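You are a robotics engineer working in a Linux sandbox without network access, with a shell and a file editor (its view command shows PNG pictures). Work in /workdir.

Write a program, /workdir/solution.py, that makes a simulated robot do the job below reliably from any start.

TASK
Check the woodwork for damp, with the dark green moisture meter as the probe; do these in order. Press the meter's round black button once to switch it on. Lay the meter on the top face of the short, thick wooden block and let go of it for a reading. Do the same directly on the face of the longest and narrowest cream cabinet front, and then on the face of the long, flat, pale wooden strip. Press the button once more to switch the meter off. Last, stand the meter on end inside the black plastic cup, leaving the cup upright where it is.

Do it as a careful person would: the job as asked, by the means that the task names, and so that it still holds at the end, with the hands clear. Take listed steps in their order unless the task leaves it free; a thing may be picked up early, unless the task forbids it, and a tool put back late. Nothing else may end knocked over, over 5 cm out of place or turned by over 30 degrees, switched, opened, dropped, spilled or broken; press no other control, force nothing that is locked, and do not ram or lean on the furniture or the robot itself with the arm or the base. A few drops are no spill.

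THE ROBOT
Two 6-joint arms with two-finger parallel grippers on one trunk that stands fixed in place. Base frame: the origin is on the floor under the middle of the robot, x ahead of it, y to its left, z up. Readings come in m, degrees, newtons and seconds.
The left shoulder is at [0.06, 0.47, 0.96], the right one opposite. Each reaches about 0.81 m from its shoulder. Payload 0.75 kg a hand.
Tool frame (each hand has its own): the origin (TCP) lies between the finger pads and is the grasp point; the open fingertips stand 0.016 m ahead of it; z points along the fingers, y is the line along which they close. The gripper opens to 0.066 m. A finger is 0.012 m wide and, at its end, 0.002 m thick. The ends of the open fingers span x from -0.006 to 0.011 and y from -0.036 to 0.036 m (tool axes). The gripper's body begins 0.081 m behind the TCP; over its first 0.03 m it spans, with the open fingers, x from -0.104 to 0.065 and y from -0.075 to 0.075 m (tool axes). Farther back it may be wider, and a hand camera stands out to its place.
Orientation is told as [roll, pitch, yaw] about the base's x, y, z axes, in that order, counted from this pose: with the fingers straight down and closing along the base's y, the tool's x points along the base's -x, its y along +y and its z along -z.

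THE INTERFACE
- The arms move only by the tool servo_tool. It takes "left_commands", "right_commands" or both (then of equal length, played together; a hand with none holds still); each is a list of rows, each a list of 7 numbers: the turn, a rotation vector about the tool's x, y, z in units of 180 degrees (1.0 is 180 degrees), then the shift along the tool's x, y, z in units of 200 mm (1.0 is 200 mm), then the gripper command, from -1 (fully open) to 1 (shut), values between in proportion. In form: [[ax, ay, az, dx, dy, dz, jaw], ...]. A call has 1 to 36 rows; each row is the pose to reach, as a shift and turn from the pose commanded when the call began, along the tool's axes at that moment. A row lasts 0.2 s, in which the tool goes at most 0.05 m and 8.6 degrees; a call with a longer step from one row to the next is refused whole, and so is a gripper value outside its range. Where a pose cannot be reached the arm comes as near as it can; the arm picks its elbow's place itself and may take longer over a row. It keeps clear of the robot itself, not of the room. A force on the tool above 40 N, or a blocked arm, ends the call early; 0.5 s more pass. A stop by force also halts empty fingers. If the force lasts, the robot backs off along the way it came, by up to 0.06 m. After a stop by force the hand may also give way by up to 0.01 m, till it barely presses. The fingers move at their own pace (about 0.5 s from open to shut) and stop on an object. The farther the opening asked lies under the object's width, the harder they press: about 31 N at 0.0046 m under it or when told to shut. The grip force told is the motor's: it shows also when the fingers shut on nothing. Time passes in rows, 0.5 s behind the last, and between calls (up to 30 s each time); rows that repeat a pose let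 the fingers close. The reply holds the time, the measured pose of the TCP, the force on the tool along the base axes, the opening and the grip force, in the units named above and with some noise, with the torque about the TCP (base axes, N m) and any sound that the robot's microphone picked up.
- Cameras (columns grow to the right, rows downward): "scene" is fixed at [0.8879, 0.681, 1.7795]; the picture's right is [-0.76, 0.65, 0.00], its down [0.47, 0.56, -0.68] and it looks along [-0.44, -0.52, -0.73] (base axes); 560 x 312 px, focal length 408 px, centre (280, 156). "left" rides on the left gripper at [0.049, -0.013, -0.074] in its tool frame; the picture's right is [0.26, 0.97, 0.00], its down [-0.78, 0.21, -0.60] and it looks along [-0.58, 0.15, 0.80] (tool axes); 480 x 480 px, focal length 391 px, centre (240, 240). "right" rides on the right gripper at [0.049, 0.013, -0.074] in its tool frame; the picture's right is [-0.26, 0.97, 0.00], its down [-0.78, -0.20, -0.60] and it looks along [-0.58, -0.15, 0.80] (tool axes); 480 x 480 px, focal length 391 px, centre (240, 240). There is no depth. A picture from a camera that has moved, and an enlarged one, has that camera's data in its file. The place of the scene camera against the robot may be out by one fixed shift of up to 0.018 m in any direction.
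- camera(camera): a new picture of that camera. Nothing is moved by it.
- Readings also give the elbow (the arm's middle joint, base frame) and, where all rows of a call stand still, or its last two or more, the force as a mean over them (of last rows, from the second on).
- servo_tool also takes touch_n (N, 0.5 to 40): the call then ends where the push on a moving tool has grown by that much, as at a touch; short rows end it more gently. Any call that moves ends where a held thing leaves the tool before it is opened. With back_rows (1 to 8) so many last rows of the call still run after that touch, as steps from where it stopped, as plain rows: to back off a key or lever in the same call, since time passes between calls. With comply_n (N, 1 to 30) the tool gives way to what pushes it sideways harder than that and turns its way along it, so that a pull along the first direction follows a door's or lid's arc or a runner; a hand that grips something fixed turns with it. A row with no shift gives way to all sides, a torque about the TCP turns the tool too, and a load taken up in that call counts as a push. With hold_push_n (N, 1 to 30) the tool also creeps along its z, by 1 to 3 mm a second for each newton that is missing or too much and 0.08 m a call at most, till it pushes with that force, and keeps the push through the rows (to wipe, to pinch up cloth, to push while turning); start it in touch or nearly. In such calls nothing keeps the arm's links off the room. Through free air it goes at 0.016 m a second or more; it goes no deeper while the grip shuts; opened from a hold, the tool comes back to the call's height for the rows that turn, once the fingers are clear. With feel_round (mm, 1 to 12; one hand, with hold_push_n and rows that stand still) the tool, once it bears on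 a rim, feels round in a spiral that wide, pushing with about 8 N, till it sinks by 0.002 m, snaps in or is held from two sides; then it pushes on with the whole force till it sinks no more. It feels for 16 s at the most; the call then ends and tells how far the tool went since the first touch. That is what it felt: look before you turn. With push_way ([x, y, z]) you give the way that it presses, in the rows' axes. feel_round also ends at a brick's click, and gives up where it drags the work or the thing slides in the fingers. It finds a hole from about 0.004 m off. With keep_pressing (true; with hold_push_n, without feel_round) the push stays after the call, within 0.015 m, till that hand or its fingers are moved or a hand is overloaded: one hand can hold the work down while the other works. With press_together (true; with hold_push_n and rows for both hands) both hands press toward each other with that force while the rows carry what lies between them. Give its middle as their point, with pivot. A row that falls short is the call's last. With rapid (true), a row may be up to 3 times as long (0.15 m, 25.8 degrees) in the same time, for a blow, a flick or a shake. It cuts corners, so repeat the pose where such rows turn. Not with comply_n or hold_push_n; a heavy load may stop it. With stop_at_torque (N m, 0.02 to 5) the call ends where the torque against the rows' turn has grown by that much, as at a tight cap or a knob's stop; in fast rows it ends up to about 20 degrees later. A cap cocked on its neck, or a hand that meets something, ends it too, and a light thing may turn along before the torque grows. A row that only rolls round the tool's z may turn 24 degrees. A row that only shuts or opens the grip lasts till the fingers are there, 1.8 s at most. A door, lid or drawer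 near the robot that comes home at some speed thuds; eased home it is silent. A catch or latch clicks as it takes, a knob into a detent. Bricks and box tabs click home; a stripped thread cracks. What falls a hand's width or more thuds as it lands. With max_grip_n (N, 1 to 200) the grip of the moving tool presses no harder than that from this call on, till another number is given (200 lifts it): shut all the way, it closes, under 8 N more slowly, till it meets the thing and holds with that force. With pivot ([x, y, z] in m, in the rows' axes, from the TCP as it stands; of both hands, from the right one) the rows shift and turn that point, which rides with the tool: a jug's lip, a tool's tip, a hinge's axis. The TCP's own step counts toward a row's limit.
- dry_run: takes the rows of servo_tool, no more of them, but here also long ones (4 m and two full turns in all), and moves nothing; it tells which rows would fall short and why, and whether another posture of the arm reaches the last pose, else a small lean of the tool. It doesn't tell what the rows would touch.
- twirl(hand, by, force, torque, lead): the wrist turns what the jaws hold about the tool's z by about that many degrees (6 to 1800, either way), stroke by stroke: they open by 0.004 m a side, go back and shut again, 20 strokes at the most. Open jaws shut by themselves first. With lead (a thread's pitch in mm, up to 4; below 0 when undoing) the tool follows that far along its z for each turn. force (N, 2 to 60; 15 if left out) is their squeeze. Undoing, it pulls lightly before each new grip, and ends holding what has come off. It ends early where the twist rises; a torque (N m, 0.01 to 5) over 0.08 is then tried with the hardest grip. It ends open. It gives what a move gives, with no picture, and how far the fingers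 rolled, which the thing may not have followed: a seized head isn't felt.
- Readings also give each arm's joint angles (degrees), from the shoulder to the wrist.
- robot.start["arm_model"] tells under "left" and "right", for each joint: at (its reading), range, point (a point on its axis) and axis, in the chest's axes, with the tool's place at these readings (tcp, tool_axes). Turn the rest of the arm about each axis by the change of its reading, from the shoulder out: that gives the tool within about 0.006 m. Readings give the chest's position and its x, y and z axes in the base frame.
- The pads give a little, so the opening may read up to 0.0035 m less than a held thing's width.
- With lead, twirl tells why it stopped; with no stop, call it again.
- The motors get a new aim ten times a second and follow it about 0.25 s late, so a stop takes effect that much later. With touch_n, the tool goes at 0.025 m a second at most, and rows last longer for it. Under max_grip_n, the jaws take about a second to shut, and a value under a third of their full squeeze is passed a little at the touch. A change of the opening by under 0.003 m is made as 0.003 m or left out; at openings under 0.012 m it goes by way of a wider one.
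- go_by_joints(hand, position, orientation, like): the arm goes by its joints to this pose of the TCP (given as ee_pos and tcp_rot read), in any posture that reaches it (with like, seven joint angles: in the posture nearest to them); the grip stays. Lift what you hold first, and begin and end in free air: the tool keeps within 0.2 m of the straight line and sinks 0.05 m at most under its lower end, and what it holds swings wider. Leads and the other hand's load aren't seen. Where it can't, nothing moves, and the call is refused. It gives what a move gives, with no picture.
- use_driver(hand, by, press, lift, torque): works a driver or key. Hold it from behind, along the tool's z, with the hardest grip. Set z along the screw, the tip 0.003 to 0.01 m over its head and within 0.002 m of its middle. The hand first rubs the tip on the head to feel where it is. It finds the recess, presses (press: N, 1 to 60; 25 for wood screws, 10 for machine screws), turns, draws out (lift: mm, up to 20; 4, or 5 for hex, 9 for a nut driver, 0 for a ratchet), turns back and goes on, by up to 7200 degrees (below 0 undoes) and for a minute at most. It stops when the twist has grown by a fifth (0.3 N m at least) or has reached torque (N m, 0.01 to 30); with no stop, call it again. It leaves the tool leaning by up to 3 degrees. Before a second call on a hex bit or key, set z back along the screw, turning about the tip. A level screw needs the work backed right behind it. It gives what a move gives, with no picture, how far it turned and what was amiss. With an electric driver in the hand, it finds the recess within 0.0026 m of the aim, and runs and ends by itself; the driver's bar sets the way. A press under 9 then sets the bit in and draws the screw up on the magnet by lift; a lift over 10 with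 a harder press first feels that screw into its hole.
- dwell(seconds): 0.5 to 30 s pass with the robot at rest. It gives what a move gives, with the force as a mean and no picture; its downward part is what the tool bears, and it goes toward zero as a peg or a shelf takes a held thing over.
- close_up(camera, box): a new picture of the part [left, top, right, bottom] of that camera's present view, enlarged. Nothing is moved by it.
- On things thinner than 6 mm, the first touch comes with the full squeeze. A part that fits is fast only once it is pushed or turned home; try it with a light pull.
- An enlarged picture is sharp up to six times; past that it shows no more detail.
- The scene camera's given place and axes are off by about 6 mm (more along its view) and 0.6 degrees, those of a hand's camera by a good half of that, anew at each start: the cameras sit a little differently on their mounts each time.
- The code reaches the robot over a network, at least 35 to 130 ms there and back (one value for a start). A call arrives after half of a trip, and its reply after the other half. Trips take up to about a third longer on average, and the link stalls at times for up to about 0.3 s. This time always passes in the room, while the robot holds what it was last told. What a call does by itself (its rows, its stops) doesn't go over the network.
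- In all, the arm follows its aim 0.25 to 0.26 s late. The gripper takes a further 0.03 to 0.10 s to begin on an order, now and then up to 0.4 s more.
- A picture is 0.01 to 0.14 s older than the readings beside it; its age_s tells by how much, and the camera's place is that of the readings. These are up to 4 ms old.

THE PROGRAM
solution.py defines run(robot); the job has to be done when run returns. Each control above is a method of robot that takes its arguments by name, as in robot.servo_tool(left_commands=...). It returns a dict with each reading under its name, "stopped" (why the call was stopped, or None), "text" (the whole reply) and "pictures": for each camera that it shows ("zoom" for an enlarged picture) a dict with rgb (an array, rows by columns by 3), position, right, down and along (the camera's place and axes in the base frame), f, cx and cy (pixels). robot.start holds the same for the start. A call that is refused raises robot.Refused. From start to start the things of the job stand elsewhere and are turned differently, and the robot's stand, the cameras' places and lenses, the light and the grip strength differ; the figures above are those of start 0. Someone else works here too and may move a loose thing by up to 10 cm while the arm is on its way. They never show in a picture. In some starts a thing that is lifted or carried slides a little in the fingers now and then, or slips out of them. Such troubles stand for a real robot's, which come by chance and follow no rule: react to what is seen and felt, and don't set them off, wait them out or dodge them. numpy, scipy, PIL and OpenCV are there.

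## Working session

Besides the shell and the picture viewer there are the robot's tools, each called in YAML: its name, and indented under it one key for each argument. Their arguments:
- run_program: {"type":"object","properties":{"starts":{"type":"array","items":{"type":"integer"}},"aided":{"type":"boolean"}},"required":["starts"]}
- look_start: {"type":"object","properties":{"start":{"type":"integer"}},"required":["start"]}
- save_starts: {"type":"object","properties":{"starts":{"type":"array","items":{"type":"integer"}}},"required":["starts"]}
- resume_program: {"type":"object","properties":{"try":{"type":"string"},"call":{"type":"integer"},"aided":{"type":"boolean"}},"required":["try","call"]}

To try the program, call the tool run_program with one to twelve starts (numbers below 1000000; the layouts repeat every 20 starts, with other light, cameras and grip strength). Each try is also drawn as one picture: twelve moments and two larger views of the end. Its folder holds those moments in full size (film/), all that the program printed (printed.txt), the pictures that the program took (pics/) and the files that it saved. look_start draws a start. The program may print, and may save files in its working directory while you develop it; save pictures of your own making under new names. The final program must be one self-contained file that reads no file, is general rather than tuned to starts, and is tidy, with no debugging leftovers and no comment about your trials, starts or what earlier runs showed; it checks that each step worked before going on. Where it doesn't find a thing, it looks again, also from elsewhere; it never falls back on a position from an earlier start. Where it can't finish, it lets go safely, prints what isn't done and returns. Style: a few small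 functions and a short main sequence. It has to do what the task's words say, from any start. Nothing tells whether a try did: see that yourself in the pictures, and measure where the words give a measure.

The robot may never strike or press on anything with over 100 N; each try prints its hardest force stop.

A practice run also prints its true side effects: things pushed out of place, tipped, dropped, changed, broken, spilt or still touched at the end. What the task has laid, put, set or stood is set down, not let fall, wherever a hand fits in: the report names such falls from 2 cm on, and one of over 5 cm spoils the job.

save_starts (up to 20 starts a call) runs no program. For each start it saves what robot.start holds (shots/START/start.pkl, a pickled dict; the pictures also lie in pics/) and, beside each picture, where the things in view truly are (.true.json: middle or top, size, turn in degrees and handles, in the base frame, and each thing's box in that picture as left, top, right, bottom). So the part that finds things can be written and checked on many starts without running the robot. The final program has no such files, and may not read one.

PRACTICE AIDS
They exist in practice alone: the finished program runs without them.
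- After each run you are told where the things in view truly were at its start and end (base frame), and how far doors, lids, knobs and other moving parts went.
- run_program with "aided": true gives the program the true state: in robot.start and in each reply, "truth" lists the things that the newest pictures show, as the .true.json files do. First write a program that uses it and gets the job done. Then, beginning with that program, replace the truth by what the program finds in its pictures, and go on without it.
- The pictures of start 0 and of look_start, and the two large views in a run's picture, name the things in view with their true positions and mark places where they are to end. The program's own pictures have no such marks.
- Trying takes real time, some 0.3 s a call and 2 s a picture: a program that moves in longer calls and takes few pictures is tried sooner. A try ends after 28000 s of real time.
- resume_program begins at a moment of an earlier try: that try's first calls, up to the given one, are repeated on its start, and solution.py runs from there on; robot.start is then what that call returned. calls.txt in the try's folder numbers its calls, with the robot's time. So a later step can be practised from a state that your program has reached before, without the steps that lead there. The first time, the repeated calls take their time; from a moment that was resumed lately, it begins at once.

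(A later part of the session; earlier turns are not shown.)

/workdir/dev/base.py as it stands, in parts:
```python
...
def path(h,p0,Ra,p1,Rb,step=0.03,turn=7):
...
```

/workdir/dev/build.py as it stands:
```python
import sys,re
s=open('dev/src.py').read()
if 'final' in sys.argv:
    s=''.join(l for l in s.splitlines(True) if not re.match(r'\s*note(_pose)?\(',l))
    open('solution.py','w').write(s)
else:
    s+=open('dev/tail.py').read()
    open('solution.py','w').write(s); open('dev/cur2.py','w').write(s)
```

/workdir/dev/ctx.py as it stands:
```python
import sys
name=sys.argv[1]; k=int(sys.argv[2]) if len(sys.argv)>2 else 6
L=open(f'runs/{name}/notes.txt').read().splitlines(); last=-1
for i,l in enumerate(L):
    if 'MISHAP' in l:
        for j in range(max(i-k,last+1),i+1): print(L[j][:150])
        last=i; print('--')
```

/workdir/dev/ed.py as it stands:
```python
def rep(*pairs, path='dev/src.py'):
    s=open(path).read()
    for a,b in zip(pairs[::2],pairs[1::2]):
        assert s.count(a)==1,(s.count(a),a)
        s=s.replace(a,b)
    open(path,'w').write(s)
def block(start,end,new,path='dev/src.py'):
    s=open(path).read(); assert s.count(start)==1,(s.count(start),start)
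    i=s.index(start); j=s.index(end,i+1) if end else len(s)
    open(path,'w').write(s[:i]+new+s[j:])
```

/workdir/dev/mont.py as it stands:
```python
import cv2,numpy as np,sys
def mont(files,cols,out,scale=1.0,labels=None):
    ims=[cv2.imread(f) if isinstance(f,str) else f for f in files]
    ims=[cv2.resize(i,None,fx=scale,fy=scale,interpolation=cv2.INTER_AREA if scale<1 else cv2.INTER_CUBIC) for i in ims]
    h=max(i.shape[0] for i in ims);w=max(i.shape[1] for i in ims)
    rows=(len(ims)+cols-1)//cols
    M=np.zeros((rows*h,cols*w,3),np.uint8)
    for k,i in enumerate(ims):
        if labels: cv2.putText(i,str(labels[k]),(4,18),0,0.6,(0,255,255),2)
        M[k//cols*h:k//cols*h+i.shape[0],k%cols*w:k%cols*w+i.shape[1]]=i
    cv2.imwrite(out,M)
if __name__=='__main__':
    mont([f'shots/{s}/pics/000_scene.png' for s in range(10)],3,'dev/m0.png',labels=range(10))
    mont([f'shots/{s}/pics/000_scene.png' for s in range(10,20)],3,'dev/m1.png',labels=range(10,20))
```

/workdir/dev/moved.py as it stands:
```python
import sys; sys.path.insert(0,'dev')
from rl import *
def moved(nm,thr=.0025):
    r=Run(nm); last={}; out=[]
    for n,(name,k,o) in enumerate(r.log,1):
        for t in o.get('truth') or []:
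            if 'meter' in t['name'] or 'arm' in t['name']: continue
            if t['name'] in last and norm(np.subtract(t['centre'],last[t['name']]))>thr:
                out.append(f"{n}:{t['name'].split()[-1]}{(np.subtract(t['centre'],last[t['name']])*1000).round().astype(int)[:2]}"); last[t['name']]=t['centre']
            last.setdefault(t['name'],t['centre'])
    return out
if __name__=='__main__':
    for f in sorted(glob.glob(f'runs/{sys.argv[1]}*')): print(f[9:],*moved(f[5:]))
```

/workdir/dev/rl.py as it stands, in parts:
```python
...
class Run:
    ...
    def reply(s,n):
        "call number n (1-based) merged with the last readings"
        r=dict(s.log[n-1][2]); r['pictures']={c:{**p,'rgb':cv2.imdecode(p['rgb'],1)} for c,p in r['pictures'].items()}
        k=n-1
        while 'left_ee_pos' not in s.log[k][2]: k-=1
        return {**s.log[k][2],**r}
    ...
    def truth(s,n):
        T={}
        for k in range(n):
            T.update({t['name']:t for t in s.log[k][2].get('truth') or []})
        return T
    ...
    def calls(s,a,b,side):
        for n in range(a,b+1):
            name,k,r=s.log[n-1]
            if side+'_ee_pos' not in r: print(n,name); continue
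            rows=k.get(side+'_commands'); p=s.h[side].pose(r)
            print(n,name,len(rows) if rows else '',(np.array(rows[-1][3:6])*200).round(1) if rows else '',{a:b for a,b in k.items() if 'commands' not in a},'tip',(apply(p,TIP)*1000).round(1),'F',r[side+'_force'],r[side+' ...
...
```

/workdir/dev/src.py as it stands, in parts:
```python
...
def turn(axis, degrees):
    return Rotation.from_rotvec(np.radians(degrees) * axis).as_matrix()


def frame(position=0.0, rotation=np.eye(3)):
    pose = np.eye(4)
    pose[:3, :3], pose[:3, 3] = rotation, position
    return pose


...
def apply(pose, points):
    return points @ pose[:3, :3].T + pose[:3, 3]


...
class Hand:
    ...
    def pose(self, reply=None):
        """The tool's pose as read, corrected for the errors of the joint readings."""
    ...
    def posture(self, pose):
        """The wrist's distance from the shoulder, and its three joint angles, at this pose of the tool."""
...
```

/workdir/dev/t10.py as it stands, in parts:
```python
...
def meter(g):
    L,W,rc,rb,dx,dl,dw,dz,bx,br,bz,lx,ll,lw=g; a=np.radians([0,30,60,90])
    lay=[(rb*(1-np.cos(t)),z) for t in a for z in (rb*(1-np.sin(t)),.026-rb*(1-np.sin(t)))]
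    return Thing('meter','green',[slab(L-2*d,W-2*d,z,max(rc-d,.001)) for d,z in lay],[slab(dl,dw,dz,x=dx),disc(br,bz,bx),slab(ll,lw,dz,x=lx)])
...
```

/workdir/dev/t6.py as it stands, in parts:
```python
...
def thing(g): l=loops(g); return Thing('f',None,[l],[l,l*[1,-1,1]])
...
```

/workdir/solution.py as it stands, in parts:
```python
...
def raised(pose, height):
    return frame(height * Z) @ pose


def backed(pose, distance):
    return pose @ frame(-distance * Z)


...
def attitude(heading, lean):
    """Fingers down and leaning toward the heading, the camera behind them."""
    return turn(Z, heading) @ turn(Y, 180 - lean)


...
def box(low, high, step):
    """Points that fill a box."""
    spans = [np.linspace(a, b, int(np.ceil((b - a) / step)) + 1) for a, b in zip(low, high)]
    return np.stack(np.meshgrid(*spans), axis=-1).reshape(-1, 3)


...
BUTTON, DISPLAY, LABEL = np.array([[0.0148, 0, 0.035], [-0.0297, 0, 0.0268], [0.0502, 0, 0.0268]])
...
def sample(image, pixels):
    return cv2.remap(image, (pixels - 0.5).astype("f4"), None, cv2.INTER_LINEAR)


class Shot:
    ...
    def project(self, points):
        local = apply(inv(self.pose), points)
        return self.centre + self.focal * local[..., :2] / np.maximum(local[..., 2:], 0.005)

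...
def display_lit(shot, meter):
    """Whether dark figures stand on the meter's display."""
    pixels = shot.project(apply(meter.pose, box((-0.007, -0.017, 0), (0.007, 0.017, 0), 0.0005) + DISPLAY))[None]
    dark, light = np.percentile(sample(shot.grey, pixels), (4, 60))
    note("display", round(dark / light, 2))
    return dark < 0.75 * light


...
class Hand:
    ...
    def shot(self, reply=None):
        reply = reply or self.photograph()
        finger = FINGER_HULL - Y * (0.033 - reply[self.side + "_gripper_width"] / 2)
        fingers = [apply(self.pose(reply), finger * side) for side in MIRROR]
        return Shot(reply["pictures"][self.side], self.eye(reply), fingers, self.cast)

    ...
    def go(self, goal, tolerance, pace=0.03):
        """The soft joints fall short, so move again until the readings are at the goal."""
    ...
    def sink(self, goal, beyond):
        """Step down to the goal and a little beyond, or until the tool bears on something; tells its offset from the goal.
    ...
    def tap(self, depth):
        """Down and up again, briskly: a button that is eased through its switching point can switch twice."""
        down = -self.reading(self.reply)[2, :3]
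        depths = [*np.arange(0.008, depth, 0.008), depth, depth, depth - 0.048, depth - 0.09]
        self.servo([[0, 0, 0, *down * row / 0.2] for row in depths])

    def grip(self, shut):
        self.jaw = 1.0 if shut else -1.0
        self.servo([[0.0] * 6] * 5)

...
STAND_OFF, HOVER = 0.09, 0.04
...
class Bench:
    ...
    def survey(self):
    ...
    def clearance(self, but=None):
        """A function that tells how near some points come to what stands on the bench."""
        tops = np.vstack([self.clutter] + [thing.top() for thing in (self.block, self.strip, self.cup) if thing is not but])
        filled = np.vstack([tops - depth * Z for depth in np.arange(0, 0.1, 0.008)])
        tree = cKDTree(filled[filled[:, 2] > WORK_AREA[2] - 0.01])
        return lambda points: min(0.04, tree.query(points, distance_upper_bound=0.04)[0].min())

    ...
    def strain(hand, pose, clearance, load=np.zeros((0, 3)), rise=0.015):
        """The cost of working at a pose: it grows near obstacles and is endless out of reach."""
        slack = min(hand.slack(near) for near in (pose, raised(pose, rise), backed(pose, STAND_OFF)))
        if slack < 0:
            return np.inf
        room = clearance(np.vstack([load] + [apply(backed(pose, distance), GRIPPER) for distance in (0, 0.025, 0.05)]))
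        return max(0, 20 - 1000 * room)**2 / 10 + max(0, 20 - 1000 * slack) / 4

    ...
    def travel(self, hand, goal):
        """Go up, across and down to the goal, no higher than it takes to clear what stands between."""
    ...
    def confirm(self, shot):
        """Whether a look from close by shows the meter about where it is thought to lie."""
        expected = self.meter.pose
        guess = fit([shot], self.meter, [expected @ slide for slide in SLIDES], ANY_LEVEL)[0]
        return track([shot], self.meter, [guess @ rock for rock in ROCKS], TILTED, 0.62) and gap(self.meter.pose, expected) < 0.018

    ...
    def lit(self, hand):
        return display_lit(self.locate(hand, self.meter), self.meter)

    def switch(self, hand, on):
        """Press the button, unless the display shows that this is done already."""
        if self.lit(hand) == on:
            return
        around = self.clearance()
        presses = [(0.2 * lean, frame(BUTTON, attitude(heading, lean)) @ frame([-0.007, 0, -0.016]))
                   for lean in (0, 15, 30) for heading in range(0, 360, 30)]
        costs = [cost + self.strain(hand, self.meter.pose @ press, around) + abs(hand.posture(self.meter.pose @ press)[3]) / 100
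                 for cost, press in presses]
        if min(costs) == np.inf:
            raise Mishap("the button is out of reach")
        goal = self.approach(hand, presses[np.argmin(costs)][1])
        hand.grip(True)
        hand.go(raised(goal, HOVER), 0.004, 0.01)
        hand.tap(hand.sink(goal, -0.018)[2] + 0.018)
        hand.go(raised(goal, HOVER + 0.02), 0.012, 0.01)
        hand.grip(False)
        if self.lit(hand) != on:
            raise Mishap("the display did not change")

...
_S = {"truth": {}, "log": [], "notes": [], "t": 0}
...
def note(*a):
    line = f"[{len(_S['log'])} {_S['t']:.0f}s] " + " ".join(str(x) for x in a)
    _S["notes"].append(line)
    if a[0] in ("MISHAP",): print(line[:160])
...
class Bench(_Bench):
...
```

```bash
cd /workdir; cat > dev/chk.py <<'E'
import sys; sys.path.insert(0,'dev')
from rl import *
def check(nm):
    r=Run(nm); out=[]
    for n,(name,k,o) in enumerate(r.log,1):
        if name=='dwell' and k['seconds']==2:
            T=r.truth(n+2); m=T['moisture meter']; z=m['foot_top_z'][0]
            s='glued corner block' if z>.885 else 'maple stile' if z>.864 else 'narrow cabinet front'
            p=frame([*T[s]['centre'][:2],0],turn(Z,T[s]['yaw'])); d=apply(inv(p),np.array([*m['centre'][:2],0]))
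            out.append(f"{s.split()[-1]} z{z*1000:.0f} ({d[0]*1000:.0f},{d[1]*1000:.0f}) {(m['yaw']+90-T[s]['yaw']+90)%180-90:.0f}° t{m['tilt']}")
    return out
for f in sorted(glob.glob(f'runs/{sys.argv[1]}*')): print(f[9:],' | '.join(check(f[5:])))
E
python3 dev/chk.py 018; python3 dev/moved.py 018; grep -h -B3 -A3 STOP runs/018_start65/notes.txt | cut -c1-200; python3 dev/ctx.py 018_start77 8 | cut -c1-200
```

```text
start61 block z896 (2,2) 1° t0 | front z858 (-80,95) 0° t0 | front z850 (80,-3) 1° t0 | stile z869 (62,-3) 1° t0
start65 block z896 (-1,-5) 75° t0 | front z858 (-219,82) 0° t0 | front z850 (76,-1) 1° t0 | stile z869 (-79,-2) 0° t0
start66 block z896 (12,-1) 44° t0 | front z858 (-118,91) -1° t0 | front z850 (77,-1) 1° t0 | stile z869 (16,-2) -1° t0
start67 block z896 (1,-3) -75° t0 | front z858 (-214,93) 0° t0 | front z850 (77,-0) 1° t0 | stile z869 (-77,-1) 0° t0
start68 block z896 (16,-2) 16° t0 | front z858 (-136,87) 0° t0 | front z850 (78,-0) 1° t0 | stile z869 (14,0) 0° t0
start71 block z896 (-2,3) 29° t0 | front z858 (-72,79) -1° t0 | front z850 (81,-10) 2° t0 | stile z869 (60,-10) 0° t0
start73 block z896 (2,-2) 15° t0 | front z858 (-140,80) 0° t0 | front z850 (81,2) 1° t0 | stile z869 (18,-1) 0° t0
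start74 block z896 (-1,-0) -1° t0 | front z858 (-125,93) 0° t0 | front z850 (71,0) 0° t0 | stile z869 (10,-2) 0° t0
start76 block z896 (-1,-1) -15° t0 | front z858 (-124,84) 1° t0 | front z850 (76,2) 1° t0 | stile z869 (12,-1) 0° t0
start77 block z896 (-2,-1) -15° t0 | front z858 (-186,85) 0° t0 | front z850 (76,3) 1° t0 | stile z869 (-32,-2) -1° t0
start78 block z896 (-5,-2) 0° t0 | front z858 (-174,92) 1° t0 | front z850 (78,-0) 0° t0 | stile z869 (-31,-3) 0° t0
start79 block z896 (13,2) -31° t0 | front z858 (-227,101) 1° t0 | front z850 (78,5) 1° t0 | stile z869 (-76,-1) 0° t0
start61 272:cup[3 0] 274:cup[-3 -1]
start65 268:cup[3 1]
start66 270:cup[3 0]
start67 288:cup[3 0]
start68
start71
start73
start74 258:cup[2 2]
start76 266:cup[3 0]
start77 302:cup[2 2] 304:cup[4 0]
start78 94:block[ 0 -2]
start79 274:cup[-2 -3]
[86 177s] hold 0.91 [-1.2 -0.   0.4] [-0.1  0.9 -0.1]
[86 177s]     meter q 0.91 at [ 0.657 -0.247  0.955] yaw -161 err [-2.9 -0.  -0.1] 0.2 tilt 1
[92 187s] sink 4 [ 5.3  0.8 -1. ] [25.8, 9.1, 15.2]
[95 191s] STOP stopped in row 3 (right hand): the force on the tool passed its limit at 40 N (the readings are from
[96 193s] STOP stopped in row 4 (right hand): the force on the tool passed its limit at 40 N (the readings are from
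[101 200s]     meter q 0.81 at [ 0.665 -0.246  0.908] yaw -161 err [-2.7 -0.7 -1.3] 0.4 tilt 0
[101 200s] laid [ 5.   0.8 -1.7]
[101 200s] == the reading on the cabinet front
[203 356s]     meter q 0.70 at [0.469 0.    0.881] yaw 88 err [ 0.3  2.2 -0.7] 0.0 tilt 0
[203 356s] display 0.2
[207 363s]     meter q 0.89 at [0.47  0.    0.877] yaw 89 err [ 0.7  2.1 -5.5] 0.8 tilt 0
[213 373s] sink -1 [-0.3  0.1  8. ] [2.7, 4.5, 5.5]
[214 375s] heard click
[219 384s] rec meter [0.57]
[219 384s]     meter q 0.75 at [ 0.47  -0.001  0.877] yaw 88 err [ 0.7  2.2 -5.3] -0.9 tilt 0
[219 384s] display 0.28
[219 384s] MISHAP the display did not change
--
[244 423s] rec meter [0.56]
[244 423s]     meter q 0.73 at [0.47  0.001 0.877] yaw 89 err [ 1.   2.7 -4.5] -0.3 tilt 0
[247 427s] rec cup [0.72]
[247 427s]     cup q 0.96 at [ 0.605 -0.177  0.887] yaw -2 err [-0.3  2.1 -0.3] -1.6 tilt 0
[248 427s] plan right cup 43.4 lean 45 tip [-0.038  0.     0.009] posture [   0.53  -43.91   50.12 -109.36]
[251 433s]     meter q 0.87 at [0.47  0.002 0.879] yaw 89 err [ 1.1  3.8 -3.1] -0.4 tilt 0
[258 442s] sink 6 [-0.5  0.9 -0.8] [3.8, 1.2, 5.9]
[260 447s] STOP stopped in row 7 (right hand): the held thing left the tool; the commanded pose is now the measured 
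[260 447s] MISHAP the meter slipped from the fingers
--
```

```bash
cd /workdir; python3 - <<'E'
import sys; sys.path.insert(0,'dev')
from rl import *
r=Run('018_start65'); r.calls(88,99,'right')
for n in (92,94,95,96,97): print(n,np.round(r.h['right'].posture(r.h['right'].pose(r.log[n-1][2])),3), r.log[n-1][2]['right_joint angles'])
r=Run('018_start77'); r.calls(208,216,'right'); r.calls(224,236,'right')
print(np.round(r.h['right'].posture(r.h['right'].pose(r.log[212][2])),3))
E
grep -h plan runs/018_start65/notes.txt; grep -c STOP runs/018*/notes.txt
```

```text
88 servo_tool 4 [ 0.4 -0.1 13.1] {} tip [ 679.7 -240.6  921.8] F [-24.0, -8.4, -3.7] 0.0544  
89 servo_tool 4 [ 1.3  0.7 12.7] {} tip [ 686.4 -238.4  912.1] F [-8.4, -2.6, 1.3] 0.0544  
90 servo_tool 2 [2.2 0.  4.5] {} tip [ 687.3 -238.1  907.1] F [9.4, 3.7, 5.4] 0.0544  
91 servo_tool 2 [2.2 0.  4.5] {} tip [ 688.7 -237.5  903.5] F [27.8, 10.1, 12.4] 0.0544  
92 servo_tool 2 [2.3 0.  4.5] {} tip [ 689.1 -237.4  903.3] F [25.8, 9.1, 15.2] 0.0544  
93 servo_tool 5 [0. 0. 0.] {} tip [ 688.3 -236.8  900.3] F [25.5, 10.2, 11.3] 0.0659  
94 servo_tool 4 [ -9.4  -0.1 -23.3] {} tip [ 683.8 -238.7  913.8] F [15.1, 6.2, 2.8] 0.0661  
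95 servo_tool 8 [  2.2   1.3 -75.8] {} tip [ 676.4 -240.9  913.7] F [-33.0, -11.7, -5.2] 0.0661 stopped in row 3 (right hand): the force on the tool passed its limit  
96 servo_tool 8 [ -3.    0.9 -72.6] {} tip [ 668.5 -243.8  912.3] F [-29.7, -12.2, -4.6] 0.0661 stopped in row 4 (right hand): the force on the tool passed its limit  
97 servo_tool 8 [ -9.3   0.4 -70.6] {} tip [ 652.9 -248.5  955.9] F [32.9, 11.5, 4.4] 0.0661  
98 servo_tool 3 [ -7.4  -0.5 -23.9] {} tip [ 648.6 -250.1  981.4] F [32.6, 11.5, 6.1] 0.0661  
99 dwell   {'seconds': 2} tip [ 648.3 -250.5  982.2] F [16.2, 6.5, 0.0] 0.0661  
92 [ 0.594 -0.471 65.414  1.374] [20.0, 54.4, 0.0, 33.7, 0.5, 64.5, -1.5]
94 [ 0.596 -0.692 68.333  1.411] [20.1, 53.9, 0.0, 32.2, 0.4, 67.6, -1.5]
95 [ 0.592 -0.551 68.055  1.428] [20.1, 52.0, 0.0, 35.8, 0.5, 67.1, -1.5]
96 [ 0.589 -0.784 67.887  1.488] [20.2, 50.3, 0.0, 38.8, 0.3, 67.0, -1.4]
97 [ 0.581 -0.551 68.121  1.434] [20.2, 43.0, 0.0, 44.5, 0.5, 67.3, -1.4]
208 servo_tool 5 [0. 0. 0.] {} tip [443.5 -21.2 983.4] F [-1.1, -0.7, -7.3] 0.0  
209 servo_tool 7 [-19.5  -3.2  59.1] {} tip [474.3  13.8 963.5] F [-14.7, -18.5, -4.6] 0.0  
210 servo_tool 3 [10.3  5.3 18.7] {} tip [471.7  17.3 946.4] F [-0.2, 1.4, 5.1] 0.0  
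211 servo_tool 4 [7.  0.9 9.8] {} tip [470.6  16.9 932.6] F [-1.9, -3.0, 3.2] 0.0  
212 servo_tool 4 [ 6.3  0.  10.2] {} tip [471.3  17.6 921.8] F [3.6, 3.6, 6.1] 0.0  
213 servo_tool 4 [7.1 0.3 9.7] {} tip [470.6  16.4 909.8] F [2.7, 4.5, 5.5] 0.0  
214 servo_tool 7 [-31.8  -3.  -55.5] {} tip [468.1  14.4 943.2] F [-0.1, 0.1, -6.8] 0.0  click
215 servo_tool 2 [-10.6  -2.2 -15.2] {} tip [470.1  16.5 963.2] F [5.5, 6.5, -4.2] 0.0  
216 servo_tool 5 [0. 0. 0.] {} tip [470.5  17.  964.5] F [11.4, 13.6, 0.3] 0.0661  
224 camera
225 servo_tool 21 [-50.3  -6.8  19. ] {} tip [446.9 -20.8 962.7] F [15.8, 17.9, 1.5] 0.0661  
226 dwell   {'seconds': 0.5} tip [446.7 -20.8 962.8] F [14.7, 17.9, 3.1] 0.0661  
227 camera
228 servo_tool 5 [0. 0. 0.] {} tip [447.  -21.5 963.2] F [12.2, 14.3, 0.8] 0.0  
229 servo_tool 5 [-28.4  -1.   38.9] {} tip [472.2  13.1 961.5] F [-15.4, -17.3, -4.8] 0.0  
230 servo_tool 2 [ 8.5  3.2 17.1] {} tip [472.5  14.5 943.4] F [-15.6, -18.4, -4.3] 0.0  
231 servo_tool 4 [ 6.1  2.6 10.2] {} tip [471.3  16.8 934.9] F [4.4, 2.6, 6.2] 0.0  
232 servo_tool 4 [7.3 0.4 9.6] {} tip [470.4  16.2 923. ] F [3.7, 2.6, 5.6] 0.0  
233 servo_tool 4 [ 6.5 -0.2 10.2] {} tip [469.2  16.3 910.7] F [2.8, 2.9, 5.8] 0.0  
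234 servo_tool 7 [-31.4  -3.  -55.2] {} tip [467.4  16.3 947.6] F [-2.9, -4.1, -6.9] 0.0  click
235 servo_tool 5 [0. 0. 0.] {} tip [467.3  17.  949.3] F [-1.1, -0.7, -6.9] 0.0661  
236 servo_tool 21 [ -8.4  -4.7 -79.4] {} tip [ 466.9  -12.7 1023.8] F [8.3, 13.3, -1.1] 0.0661  
[  0.552   6.839  50.285 -13.635]
[68 150s] plan right block 19.0 lean 26 tip [-0.024  0.     0.009] posture [ 0.59 -0.53 64.81  1.22]
[104 206s] plan right cabinet front 82.5 lean 26 tip [0.    0.    0.009] posture [  0.5   20.69  47.06 -47.73]
[140 268s] plan left cabinet front 2.7 lean 10 tip [0.    0.    0.009] posture [  0.44 -11.37  57.49  79.22]
[177 323s] plan left strip 63.9 lean 26 tip [0.    0.    0.009] posture [  0.57 -21.48  64.48  55.51]
[237 418s] plan right cup 41.5 lean 35 tip [ 0.038 -0.     0.009] posture [  0.51 -60.    39.98 -99.04]
runs/018_start61/notes.txt:0
runs/018_start65/notes.txt:2
runs/018_start66/notes.txt:0
runs/018_start67/notes.txt:1
runs/018_start68/notes.txt:0
runs/018_start71/notes.txt:0
runs/018_start73/notes.txt:0
runs/018_start74/notes.txt:0
runs/018_start76/notes.txt:0
runs/018_start77/notes.txt:1
runs/018_start78/notes.txt:0
runs/018_start79/notes.txt:0
```

```bash
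cd /workdir; cat > dev/jump.py <<'E'
import sys; sys.path.insert(0,'dev')
from rl import *
for f in sorted(sum((glob.glob(f'runs/{a}*') for a in sys.argv[1:]),[])):
    try: r=Run(f[5:])
    except Exception as e: continue
    last={t['name']:t['centre'] for t in r.start.get('truth') or []}; out=[]; held=0
    for n,(name,k,o) in enumerate(r.log,1):
        if 'left_ee_pos' in o: oo=o
        for t in o.get('truth') or []:
            if 'button' in t['name'] or 'arm' in t['name']: continue
            d=min(norm(np.subtract(oo[s+'_ee_pos'],last.get(t['name'],t['centre']))) for s in ('left','right'))
            if t['name'] in last and norm(np.subtract(t['centre'],last[t['name']]))>.015 and (t['name']!='moisture meter' or min(norm(np.subtract(oo[s+'_ee_pos'],t['centre'])) for s in ('left','right'))>.07):
                out.append(f"{n}:{t['name'].split()[-1]}{(np.subtract(t['centre'],last[t['name']])*1000).round().astype(int)} d={d:.2f}")
            last[t['name']]=t['centre']
    if out: print(f[5:],*out)
E
python3 dev/jump.py 009 010 011 012 013 014 015 016 017 018
```

```text
011_start0 145:meter[ 43  84 -42] d=0.13
012_start42 118:cup[371  16 -29] d=0.32 119:cup[ 114 -120    0] d=0.66 120:cup[ 23 -42   0] d=0.80
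013_start50 186:meter[  9 -49 -50] d=0.10
013_start63 101:meter[-129    8  -38] d=0.09 147:meter[-17   1   0] d=0.09
```

```bash
cd /workdir; grep -l "slipped" runs/01*/notes.txt; python3 - <<'E'
import sys,re; sys.path.insert(0,'dev')
from rl import *
for f in sorted(glob.glob('runs/01*/notes.txt')):
    for l in open(f):
        m=re.match(r'\[(\d+) .*MISHAP the meter slipped',l)
        if m:
            n=int(m[1]); r=Run(f.split('/')[1]); side='left' if 'left_commands' in r.log[n-1][1] else 'right'
            print(f,n,side); r.calls(n-2,n,side)
            for k in (n-2,n-1,n,n+2): t=r.truth(k)['moisture meter']; print('     ',k,t['centre'],t['yaw'],t['tilt'])
E
```

```text
runs/011_start0/notes.txt
runs/012_start44/notes.txt
runs/013_start50/notes.txt
runs/013_start55/notes.txt
runs/018_start67/notes.txt
runs/018_start77/notes.txt
runs/011_start0/notes.txt 145 left
143 servo_tool 1 [ -2.3   1.4 -19. ] {} tip [308.7   1.2 901.9] F [0.4, -2.6, -9.5] 0.0543  
144 servo_tool 1 [ -2.2   0.8 -11.8] {} tip [310.2  -1.7 913.4] F [0.1, -1.8, -9.1] 0.0543  
145 servo_tool 17 [310.3  91.9  -1.1] {} tip [354.1 121.7 920.1] F [-0.7, 0.5, 0.5] 0.0 stopped in row 8 (left hand): the held thing left the tool; the comman 
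      143 [0.312, 0.002, 0.899] 0.0 1
      144 [0.313, -0.001, 0.911] 0.0 0
      145 [0.356, 0.083, 0.869] -1.0 14
      147 [0.356, 0.083, 0.869] -1.0 14
runs/011_start0/notes.txt 295 right
293 servo_tool 4 [11.6  1.7 10.3] {'touch_n': 15} tip [418.2 -30.2 882.4] F [2.1, 1.7, 5.6] 0.066  
294 servo_tool 5 [0. 0. 0.] {} tip [418.3 -30.3 882.1] F [2.8, 3.7, 6.7] 0.0543  
295 servo_tool 8 [ -81.     0.1 -114.2] {} tip [412.1 -31.  966.8] F [3.1, 3.8, 2.1] 0.0 stopped in row 7 (right hand): the held thing left the tool; the comma 
      293 [0.422, 0.004, 0.882] -3.0 0
      294 [0.423, 0.004, 0.882] -3.0 0
      295 [0.417, -0.004, 0.882] -3.0 0
      297 [0.417, -0.004, 0.882] -3.0 0
runs/012_start44/notes.txt 170 left
168 servo_tool 5 [0. 0. 0.] {} tip [405.9 207.4 860.3] F [1.5, -0.3, 7.0] 0.0544  
169 servo_tool 3 [-17.3   0.  -46.9] {} tip [402.2 209.9 889.6] F [-1.8, 1.1, -10.6] 0.0544  
170 servo_tool 2 [ -8.7   2.5 -19.1] {} tip [407.2 207.2 912.8] F [-0.9, -1.2, -0.3] 0.0 stopped in row 2 (left hand): the held thing left the tool; the comman 
      168 [0.406, 0.208, 0.863] 178.0 0
      169 [0.402, 0.211, 0.892] 178.0 2
      170 [0.402, 0.212, 0.863] -179.0 0
      172 [0.402, 0.212, 0.863] -179.0 0
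runs/013_start50/notes.txt 186 left
184 servo_tool 4 [-26.2  -1.5 -54. ] {} tip [454.7 312.4 893.2] F [-2.3, 0.4, -11.7] 0.0544  
185 servo_tool 2 [ -8.7   4.5 -19. ] {} tip [460.2 312.  913.2] F [2.2, -0.2, -9.4] 0.0544  
186 servo_tool 16 [-285.2   34.7  132.3] {} tip [466.7 215.6 933.1] F [-1.5, 0.1, -0.5] 0.0 stopped in row 5 (left hand): the held thing left the tool; the comman 
      184 [0.449, 0.314, 0.903] -1.0 3
      185 [0.454, 0.314, 0.923] -1.0 0
      186 [0.463, 0.265, 0.873] 1.0 9
      188 [0.463, 0.265, 0.873] 1.0 9
runs/013_start55/notes.txt 182 left
180 servo_tool 3 [  1.3   1.2 -50. ] {} tip [318.7  13.8 882.7] F [-2.8, 6.0, -9.2] 0.0547  
181 servo_tool 2 [ -1.8   2.5 -27.7] {} tip [320.8   8.4 907.7] F [-0.9, 1.4, -8.8] 0.0557  
182 servo_tool 16 [309.   42.1   8.2] {} tip [321.5   9.1 914.7] F [-11.1, 22.1, -5.0] 0.0 stopped in row 1 (left hand): the held thing left the tool; the comman 
      180 [0.318, 0.017, 0.894] -2.0 2
      181 [0.321, 0.012, 0.871] -2.0 0
      182 [0.321, 0.012, 0.871] -2.0 0
      184 [0.321, 0.012, 0.871] -2.0 0
runs/018_start67/notes.txt 79 right
77 servo_tool 2 [ 2.3 -0.2  4.4] {} tip [ 466.6 -225.8  864.4] F [1.5, 0.8, 6.3] 0.0659  
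78 servo_tool 5 [0. 0. 0.] {} tip [ 466.6 -225.8  864.2] F [-2.7, -0.4, 7.2] 0.0543  
79 servo_tool 7 [ -56.2    5.7 -105.9] {} tip [ 465.3 -226.9  959.1] F [-2.0, -0.1, -1.1] 0.0 stopped in row 7 (right hand): the held thing left the tool; the comma 
      77 [0.466, -0.225, 0.871] -175.0 0
      78 [0.465, -0.225, 0.871] -175.0 0
      79 [0.46, -0.228, 0.871] -176.0 0
      81 [0.46, -0.228, 0.871] -176.0 0
runs/018_start77/notes.txt 260 right
258 servo_tool 2 [3.4 0.1 3.6] {} tip [468.6 -35.2 874.1] F [3.8, 1.2, 5.9] 0.0661  
259 servo_tool 5 [0. 0. 0.] {} tip [469.1 -35.5 873.1] F [1.2, 1.0, 4.5] 0.0545  
260 servo_tool 7 [-89.5  -3.6 -94.2] {} tip [467.9 -36.1 969.7] F [-2.1, -2.2, -0.8] 0.0 stopped in row 7 (right hand): the held thing left the tool; the comma 
      258 [0.469, -0.002, 0.882] 179.0 0
      259 [0.47, -0.001, 0.882] 179.0 0
      260 [0.466, -0.001, 0.882] -179.0 0
      262 [0.466, -0.001, 0.882] -179.0 0
```

```bash
cd /workdir; python3 - <<'E'
import sys; sys.path.insert(0,'dev')
from ed import *
rep('np.arange(0.008, depth, 0.008)','np.arange(0.011, depth, 0.011)','hand.sink(goal, -0.018)[2] + 0.018','hand.sink(goal, -0.024)[2] + 0.016')
E
python3 dev/build.py
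cat > dev/exp7.py <<'E'

def _exp(robot):
    b = Bench(robot); h = b.right
    b.survey()
    state = b.lit(h); res = ""
    around = b.clearance()
    for trial in range(36):
        presses = [(0.2 * lean, frame(BUTTON, attitude(heading, lean)) @ frame([-0.007, 0, -0.016])) for lean in ((0, 15, 30), (30,))[trial // 18] for heading in range(0, 360, 30)]
        costs = [cost + b.strain(h, b.meter.pose @ press, around) + abs(h.posture(b.meter.pose @ press)[3]) / 100 for cost, press in presses]
        goal = b.meter.pose @ presses[np.argmin(costs)][1]
        try:
            b.travel(h, backed(goal, STAND_OFF))
            h.grip(True); h.go(raised(goal, HOVER), 0.004, 0.01)
            h.tap(h.sink(goal, -0.024)[2] + 0.016); heard = h.reply.get("heard"), h.reply["stopped"] and "STOP"
            h.go(raised(goal, HOVER + 0.02), 0.012, 0.01); h.grip(False)
            h.go(backed(goal, STAND_OFF), .012); shot = h.shot(); b.confirm(shot)
            inview = sample(shot.seen, shot.project(apply(b.meter.pose, box((-0.007, -0.017, 0), (0.007, 0.017, 0), 0.002) + DISPLAY))[None]).min() > .9
            new = display_lit(shot, b.meter) if inview else b.lit(h)
        except Mishap as m:
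            res += f"({m})"; h.grip(False); state = b.lit(h); continue
        res += ("o" if new != state else "S") + ("" if heard == ("click", None) else "!" if heard[1] else "-"); state = new
    print(res)
_run = _exp
E
cat dev/exp7.py >> solution.py
```

```text
(no output)
```

run_program:
  starts: [55,75,77,42,65,68,71,74]

```text
start 55: the program ran to its end; ended at 841 s after 495 calls; force stops 0; side effects: none; picture: runs/019_start55/film.png
truly, at the start (base frame, m): moisture meter button middle [0.4, -0.265, 0.889], slid to -0.0 (shut 0.0, open 0.004); moisture meter middle [0.413, -0.258, 0.871], turned -63.0 degrees; glued corner block middle [0.703, -0.21, 0.877], turned -174.0 degrees; narrow cabinet front middle [0.405, 0.228, 0.848], turned 88.0 degrees; maple stile middle [0.418, 0.08, 0.859], turned 89.0 degrees; black plastic cup middle [0.555, -0.129, 0.887], turned 90.0 degrees; right hinge arm middle [0.316, -0.289, 0.89], turned to -0.0 degrees (shut 0.0, open 80.0); short cabinet front middle [0.471, 0.142, 0.829], turned 89.0 degrees
truly, at the end (base frame, m): moisture meter button middle [0.395, -0.269, 0.889], slid to -0.0 (shut 0.0, open 0.004); moisture meter middle [0.409, -0.265, 0.871], turned -74.0 degrees; glued corner block middle [0.703, -0.21, 0.877], turned -174.0 degrees; narrow cabinet front middle [0.405, 0.228, 0.848], turned 88.0 degrees; maple stile middle [0.418, 0.08, 0.859], turned 89.0 degrees; black plastic cup middle [0.555, -0.129, 0.887], turned 90.0 degrees; right hinge arm middle [0.316, -0.289, 0.89], turned to -0.0 degrees (shut 0.0, open 80.0); hinged cabinet front middle [0.553, -0.485, 0.85], turned 91.0 degrees; left hinge arm middle [0.32, -0.67, 0.89], turned to -0.0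 degrees (shut 0.0, open 80.0)
truly, parts that move: moisture meter button slides from 0 (shut) to 4 (open) mm: -0 at the start, -0 to -0 on the way, -0 at the end; right hinge arm turns from 0 (shut) to 80 (open) degrees: -0 at the start, -0 to -0 on the way, -0 at the end; left hinge arm turns from 0 (shut) to 80 (open) degrees: -0 at the start, -0 to -0 on the way, -0 at the end
oooooooooooooooooooooooooooooooooooo

start 75: the program ran to its end; ended at 739 s after 455 calls; force stops 0; side effects: none; picture: runs/019_start75/film.png
truly, at the start (base frame, m): moisture meter button middle [0.4, -0.265, 0.889], slid to -0.0 (shut 0.0, open 0.004); moisture meter middle [0.413, -0.258, 0.871], turned -63.0 degrees; glued corner block middle [0.703, -0.21, 0.877], turned -174.0 degrees; narrow cabinet front middle [0.405, 0.228, 0.848], turned 88.0 degrees; maple stile middle [0.418, 0.08, 0.859], turned 89.0 degrees; black plastic cup middle [0.555, -0.129, 0.887], turned 90.0 degrees; right hinge arm middle [0.316, -0.289, 0.89], turned to -0.0 degrees (shut 0.0, open 80.0); short cabinet front middle [0.471, 0.142, 0.829], turned 89.0 degrees
truly, at the end (base frame, m): moisture meter button middle [0.398, -0.283, 0.889], slid to -0.0 (shut 0.0, open 0.004); moisture meter middle [0.412, -0.278, 0.871], turned -69.0 degrees; glued corner block middle [0.703, -0.21, 0.877], turned -174.0 degrees; narrow cabinet front middle [0.405, 0.228, 0.848], turned 88.0 degrees; maple stile middle [0.418, 0.08, 0.859], turned 89.0 degrees; black plastic cup middle [0.555, -0.129, 0.887], turned 90.0 degrees; right hinge arm middle [0.316, -0.289, 0.89], turned to -0.0 degrees (shut 0.0, open 80.0); hinged cabinet front middle [0.553, -0.485,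 0.85], turned 91.0 degrees; left hinge arm middle [0.32, -0.67, 0.89], turned to -0.0 degrees (shut 0.0, open 80.0)
truly, parts that move: moisture meter button slides from 0 (shut) to 4 (open) mm: -0 at the start, -0 to -0 on the way, -0 at the end; right hinge arm turns from 0 (shut) to 80 (open) degrees: -0 at the start, -0 to -0 on the way, -0 at the end; left hinge arm turns from 0 (shut) to 80 (open) degrees: -0 at the start, -0 to -0 on the way, -0 at the end
oooooooooooooooooooooooooooooooooooo

start 77: the program ran to its end; ended at 882 s after 536 calls; force stops 0; side effects: none; picture: runs/019_start77/film.png
truly, at the start (base frame, m): moisture meter button middle [0.528, -0.28, 0.889], slid to -0.0 (shut 0.0, open 0.004); moisture meter middle [0.514, -0.277, 0.871], turned 78.0 degrees; glued corner block middle [0.704, -0.324, 0.877], turned -171.0 degrees; narrow cabinet front middle [0.455, 0.178, 0.848], turned 88.0 degrees; maple stile middle [0.468, 0.03, 0.859], turned 89.0 degrees; black plastic cup middle [0.605, -0.179, 0.887], turned 90.0 degrees; right hinge arm middle [0.366, -0.339, 0.89], turned to -0.0 degrees (shut 0.0, open 80.0); short cabinet front middle [0.521, 0.092, 0.829], turned 89.0 degrees
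truly, at the end (base frame, m): moisture meter button middle [0.503, -0.293, 0.889], slid to -0.0 (shut 0.0, open 0.004); moisture meter middle [0.489, -0.29, 0.871], turned 75.0 degrees; glued corner block middle [0.704, -0.324, 0.877], turned -172.0 degrees; narrow cabinet front middle [0.455, 0.178, 0.848], turned 88.0 degrees; maple stile middle [0.468, 0.03, 0.859], turned 89.0 degrees; black plastic cup middle [0.605, -0.179, 0.887], turned 90.0 degrees; right hinge arm middle [0.366, -0.339, 0.89], turned to -0.0 degrees (shut 0.0, open 80.0); hinged cabinet front middle [0.603, -0.535, 0.85], turned 91.0 degrees; short cabinet front middle [0.521, 0.092, 0.829], turned 89.0 degrees; kitchen plan middle [0.774, -0.052, 0.83], its own corners [[0.922, -0.291, 0.82], [1.055, -0.045, 0.82], [0.626, 0.187, 0.847], [0.499, -0.059, 0.859]], 100% lying open
truly, parts that move: moisture meter button slides from 0 (shut) to 4 (open) mm: -0 at the start, -0 to -0 on the way, -0 at the end; right hinge arm turns from 0 (shut) to 80 (open) degrees: -0 at the start, -0 to -0 on the way, -0 at the end; left hinge arm turns from 0 (shut) to 80 (open) degrees: -0 at the start, -0 to -0 on the way, -0 at the end
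oooooooooooooooooooooooooooooooooooo

start 42: the program ran to its end; ended at 922 s after 590 calls; force stops 0; side effects: none; picture: runs/019_start42/film.png
truly, at the start (base frame, m): moisture meter button middle [0.598, -0.352, 0.889], slid to -0.0 (shut 0.0, open 0.004); moisture meter middle [0.584, -0.352, 0.871], turned 89.0 degrees; glued corner block middle [0.731, -0.353, 0.877], turned -73.0 degrees; narrow cabinet front middle [0.405, 0.128, 0.848], turned 88.0 degrees; maple stile middle [0.418, -0.02, 0.859], turned 89.0 degrees; black plastic cup middle [0.555, -0.229, 0.887], turned 90.0 degrees; right hinge arm middle [0.316, -0.389, 0.89], turned to -0.0 degrees (shut 0.0, open 80.0)
truly, at the end (base frame, m): moisture meter button middle [0.565, -0.362, 0.889], slid to -0.0 (shut 0.0, open 0.004); moisture meter middle [0.551, -0.363, 0.871], turned 95.0 degrees; glued corner block middle [0.731, -0.353, 0.877], turned -73.0 degrees; narrow cabinet front middle [0.405, 0.128, 0.848], turned 88.0 degrees; maple stile middle [0.418, -0.02, 0.859], turned 89.0 degrees; black plastic cup middle [0.555, -0.229, 0.887], turned 90.0 degrees; right hinge arm middle [0.316, -0.389, 0.89], turned to -0.0 degrees (shut 0.0, open 80.0); hinged cabinet front middle [0.553, -0.585, 0.85], turned 91.0 degrees; kitchen plan middle [0.724, -0.102, 0.83], its own corners [[0.872, -0.341, 0.82], [1.005, -0.095, 0.82], [0.576, 0.137, 0.847], [0.449, -0.109, 0.859]], 100% lying open
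truly, parts that move: moisture meter button slides from 0 (shut) to 4 (open) mm: -0 at the start, -0 to -0 on the way, -0 at the end; right hinge arm turns from 0 (shut) to 80 (open) degrees: -0 at the start, -0 to -0 on the way, -0 at the end; left hinge arm turns from 0 (shut) to 80 (open) degrees: -0 at the start, -0 to -0 on the way, -0 at the end
oooooooooooooooooooooooooooooooooooo

start 65: the program ran to its end; ended at 794 s after 495 calls; force stops 0; side effects: none; picture: runs/019_start65/film.png
truly, at the start (base frame, m): moisture meter button middle [0.443, -0.235, 0.889], slid to -0.0 (shut 0.0, open 0.004); moisture meter middle [0.456, -0.229, 0.871], turned -65.0 degrees; glued corner block middle [0.663, -0.247, 0.877], turned 124.0 degrees; narrow cabinet front middle [0.455, 0.228, 0.848], turned 88.0 degrees; maple stile middle [0.468, 0.08, 0.859], turned 89.0 degrees; black plastic cup middle [0.605, -0.129, 0.887], turned 90.0 degrees; right hinge arm middle [0.366, -0.289, 0.89], turned to -0.0 degrees (shut 0.0, open 80.0); short cabinet front middle [0.521, 0.142, 0.829], turned 89.0 degrees
truly, at the end (base frame, m): moisture meter button middle [0.438, -0.245, 0.889], slid to -0.0 (shut 0.0, open 0.004); moisture meter middle [0.451, -0.239, 0.871], turned -63.0 degrees; glued corner block middle [0.663, -0.247, 0.877], turned 124.0 degrees; narrow cabinet front middle [0.455, 0.228, 0.848], turned 88.0 degrees; maple stile middle [0.468, 0.08, 0.859], turned 89.0 degrees; black plastic cup middle [0.605, -0.129, 0.887], turned 90.0 degrees; right hinge arm middle [0.366, -0.289, 0.89], turned to -0.0 degrees (shut 0.0, open 80.0); hinged cabinet front middle [0.603, -0.485, 0.85], turned 91.0 degrees; short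 cabinet front middle [0.521, 0.142, 0.829], turned 89.0 degrees; kitchen plan middle [0.774, -0.002, 0.83], its own corners [[0.922, -0.241, 0.82], [1.055, 0.005, 0.82], [0.626, 0.237, 0.847], [0.499, -0.009, 0.859]], 100% lying open
truly, parts that move: moisture meter button slides from 0 (shut) to 4 (open) mm: -0 at the start, -0 to -0 on the way, -0 at the end; right hinge arm turns from 0 (shut) to 80 (open) degrees: -0 at the start, -0 to -0 on the way, -0 at the end; left hinge arm turns from 0 (shut) to 80 (open) degrees: -0 at the start, -0 to -0 on the way, -0 at the end
oooooooooooooooooooooooooooooooooooo

start 68: the program ran to its end; ended at 766 s after 481 calls; force stops 0; side effects: none; picture: runs/019_start68/film.png
truly, at the start (base frame, m): moisture meter button middle [0.399, -0.315, 0.89], slid to -0.0 (shut 0.0, open 0.004); moisture meter middle [0.39, -0.327, 0.873], turned 142.0 degrees; glued corner block middle [0.646, -0.375, 0.877], turned 161.0 degrees; narrow cabinet front middle [0.405, 0.128, 0.848], turned 88.0 degrees; maple stile middle [0.418, -0.019, 0.859], turned 89.0 degrees; black plastic cup middle [0.555, -0.228, 0.887], turned 90.0 degrees; right hinge arm middle [0.317, -0.389, 0.89], turned to -0.0 degrees (shut 0.0, open 80.0); hinged cabinet front middle [0.553, -0.585, 0.85], turned 91.0 degrees
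truly, at the end (base frame, m): moisture meter button middle [0.387, -0.345, 0.89], slid to -0.0 (shut 0.0, open 0.004); moisture meter middle [0.381, -0.358, 0.873], turned 157.0 degrees; glued corner block middle [0.646, -0.375, 0.877], turned 161.0 degrees; narrow cabinet front middle [0.405, 0.128, 0.848], turned 88.0 degrees; maple stile middle [0.418, -0.019, 0.859], turned 89.0 degrees; black plastic cup middle [0.555, -0.228, 0.887], turned 90.0 degrees; right hinge arm middle [0.317, -0.389, 0.89], turned to -0.0 degrees (shut 0.0, open 80.0); hinged cabinet front middle [0.553, -0.585, 0.85], turned 91.0 degrees; short cabinet front middle [0.471, 0.042, 0.829], turned 89.0 degrees; kitchen plan middle [0.724, -0.102, 0.83], its own corners [[0.873, -0.341, 0.82], [1.005, -0.094, 0.82], [0.576, 0.137, 0.847], [0.449, -0.109, 0.859]], 100% lying open
truly, parts that move: moisture meter button slides from 0 (shut) to 4 (open) mm: -0 at the start, -0 to -0 on the way, -0 at the end; right hinge arm turns from 0 (shut) to 80 (open) degrees: -0 at the start, -0 to -0 on the way, -0 at the end; left hinge arm turns from 0 (shut) to 80 (open) degrees: -0 at the start, -0 to -0 on the way, -0 at the end
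oooooooooooooooooooooooooooooooooooo

start 71: the program ran to its end; ended at 833 s after 528 calls; force stops 7, the hardest at 40 N; side effects: none; picture: runs/019_start71/film.png
truly, at the start (base frame, m): moisture meter button middle [0.523, -0.384, 0.889], slid to -0.0 (shut 0.0, open 0.004); moisture meter middle [0.513, -0.395, 0.871], turned 137.0 degrees; glued corner block middle [0.683, -0.363, 0.877], turned 167.0 degrees; narrow cabinet front middle [0.405, 0.078, 0.848], turned 88.0 degrees; maple stile middle [0.418, -0.07, 0.859], turned 89.0 degrees; black plastic cup middle [0.555, -0.279, 0.887], turned 90.0 degrees; right hinge arm middle [0.316, -0.439, 0.89], turned to -0.0 degrees (shut 0.0, open 80.0); hinged cabinet front middle [0.553, -0.635, 0.85], turned 91.0 degrees
truly, at the end (base frame, m): moisture meter button middle [0.491, -0.403, 0.889], slid to -0.0 (shut 0.0, open 0.004); moisture meter middle [0.482, -0.414, 0.871], turned 139.0 degrees; glued corner block middle [0.683, -0.363, 0.877], turned 167.0 degrees; narrow cabinet front middle [0.405, 0.078, 0.848], turned 88.0 degrees; maple stile middle [0.418, -0.07, 0.859], turned 89.0 degrees; black plastic cup middle [0.555, -0.279, 0.887], turned 90.0 degrees; hinged cabinet front middle [0.553, -0.635, 0.85], turned 91.0 degrees; plain cabinet front middle [0.526, -0.655, 0.829], turned 89.0 degrees; kitchen plan middle [0.724, -0.152, 0.83], its own corners [[0.872, -0.391, 0.82], [1.005, -0.145, 0.82], [0.576, 0.087, 0.847], [0.449, -0.159, 0.859]], 100% lying open; short cabinet front middle [0.471, -0.008, 0.829], turned 89.0 degrees
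truly, parts that move: moisture meter button slides from 0 (shut) to 4 (open) mm: -0 at the start, -0 to 3.9 on the way, -0 at the end; right hinge arm turns from 0 (shut) to 80 (open) degrees: -0 at the start, -0 to -0 on the way, -0 at the end; left hinge arm turns from 0 (shut) to 80 (open) degrees: -0 at the start, -0 to -0 on the way, -0 at the end
ooooo!ooooS!ooo!oooooo!oooo!ooooo!oooooo!oo

start 74: the program ran to its end; ended at 842 s after 546 calls; force stops 8, the hardest at 42 N; side effects: none; picture: runs/019_start74/film.png
truly, at the start (base frame, m): moisture meter button middle [0.419, -0.344, 0.889], slid to -0.0 (shut 0.0, open 0.004); moisture meter middle [0.411, -0.332, 0.871], turned 34.0 degrees; glued corner block middle [0.654, -0.351, 0.877], turned -153.0 degrees; narrow cabinet front middle [0.405, 0.128, 0.848], turned 88.0 degrees; maple stile middle [0.418, -0.02, 0.859], turned 89.0 degrees; black plastic cup middle [0.555, -0.229, 0.887], turned 90.0 degrees; right hinge arm middle [0.316, -0.389, 0.89], turned to -0.0 degrees (shut 0.0, open 80.0)
truly, at the end (base frame, m): moisture meter button middle [0.378, -0.379, 0.889], slid to -0.0 (shut 0.0, open 0.004); moisture meter middle [0.374, -0.365, 0.871], turned 14.0 degrees; glued corner block middle [0.654, -0.351, 0.877], turned -153.0 degrees; narrow cabinet front middle [0.405, 0.128, 0.848], turned 88.0 degrees; maple stile middle [0.418, -0.02, 0.859], turned 89.0 degrees; black plastic cup middle [0.555, -0.229, 0.887], turned 90.0 degrees; right hinge arm middle [0.316, -0.389, 0.89], turned to -0.0 degrees (shut 0.0, open 80.0); hinged cabinet front middle [0.553, -0.585, 0.85], turned 91.0 degrees; kitchen plan middle [0.724, -0.102, 0.83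], its own corners [[0.872, -0.341, 0.82], [1.005, -0.095, 0.82], [0.576, 0.137, 0.847], [0.449, -0.109, 0.859]], 100% lying open
truly, parts that move: moisture meter button slides from 0 (shut) to 4 (open) mm: -0 at the start, -0 to 4 on the way, -0 at the end; right hinge arm turns from 0 (shut) to 80 (open) degrees: -0 at the start, -0 to -0 on the way, -0 at the end; left hinge arm turns from 0 (shut) to 80 (open) degrees: -0 at the start, -0 to -0 on the way, -0 at the end
ooo!oooooooooooooooooooooo!o!ooo!o!o!oo!o!oo
```

```bash
cd /workdir; python3 - <<'E'
import sys; sys.path.insert(0,'dev')
from ed import *
rep('np.arange(0.011, depth, 0.011)','np.arange(0.01, depth, 0.01)')
E
python3 dev/build.py
cat > dev/exp8.py <<'E'

# emulate things being moved: corrupt the beliefs once per thing
_rng = np.random.default_rng(); _done = set(); _shift = {}
_locate, _search, _approach = Bench.locate, search, Bench.approach
def _off(thing, size):
    a = _rng.uniform(0, 360); d = turn(Z, a) @ X * size
    thing.pose = frame(thing.pose[:3, 3] + d, turn(Z, _rng.uniform(-20, 20) * (thing.name != "strip")) @ thing.pose[:3, :3]); note("FAKE", thing.name, d.round(3)); return d
def _loc(s, hand, thing):
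    shot = _locate(s, hand, thing)
    _S["n" + thing.name] = k = _S.get("n" + thing.name, 0) + 1
    if thing is s.meter and _rng.uniform() < 0.35: _S["fake"] = True
    if thing is not s.meter and k == (2 if thing is s.cup else 1) and len(_S["log"]) > 60:
        _shift[thing.name] = _off(thing, _rng.uniform(0.03, 0.09))
    return shot
def _app(s, hand, grip):
    if _S.pop("fake", None):
        _off(s.meter, _rng.uniform(0.02, 0.09))
    return _approach(s, hand, grip)
def search(shots, thing, middle, radius, *a, **k):
    if radius == 0.04 and thing.name in _shift:
        d = _shift.pop(thing.name); p, q = _search(shots, thing, middle - d, radius, *a, **k)
        return frame(d) @ p, q
    return _search(shots, thing, middle, radius, *a, **k)
Bench.locate, Bench.approach = _loc, _app
E
cat dev/exp8.py >> solution.py
```

```text
(no output)
```

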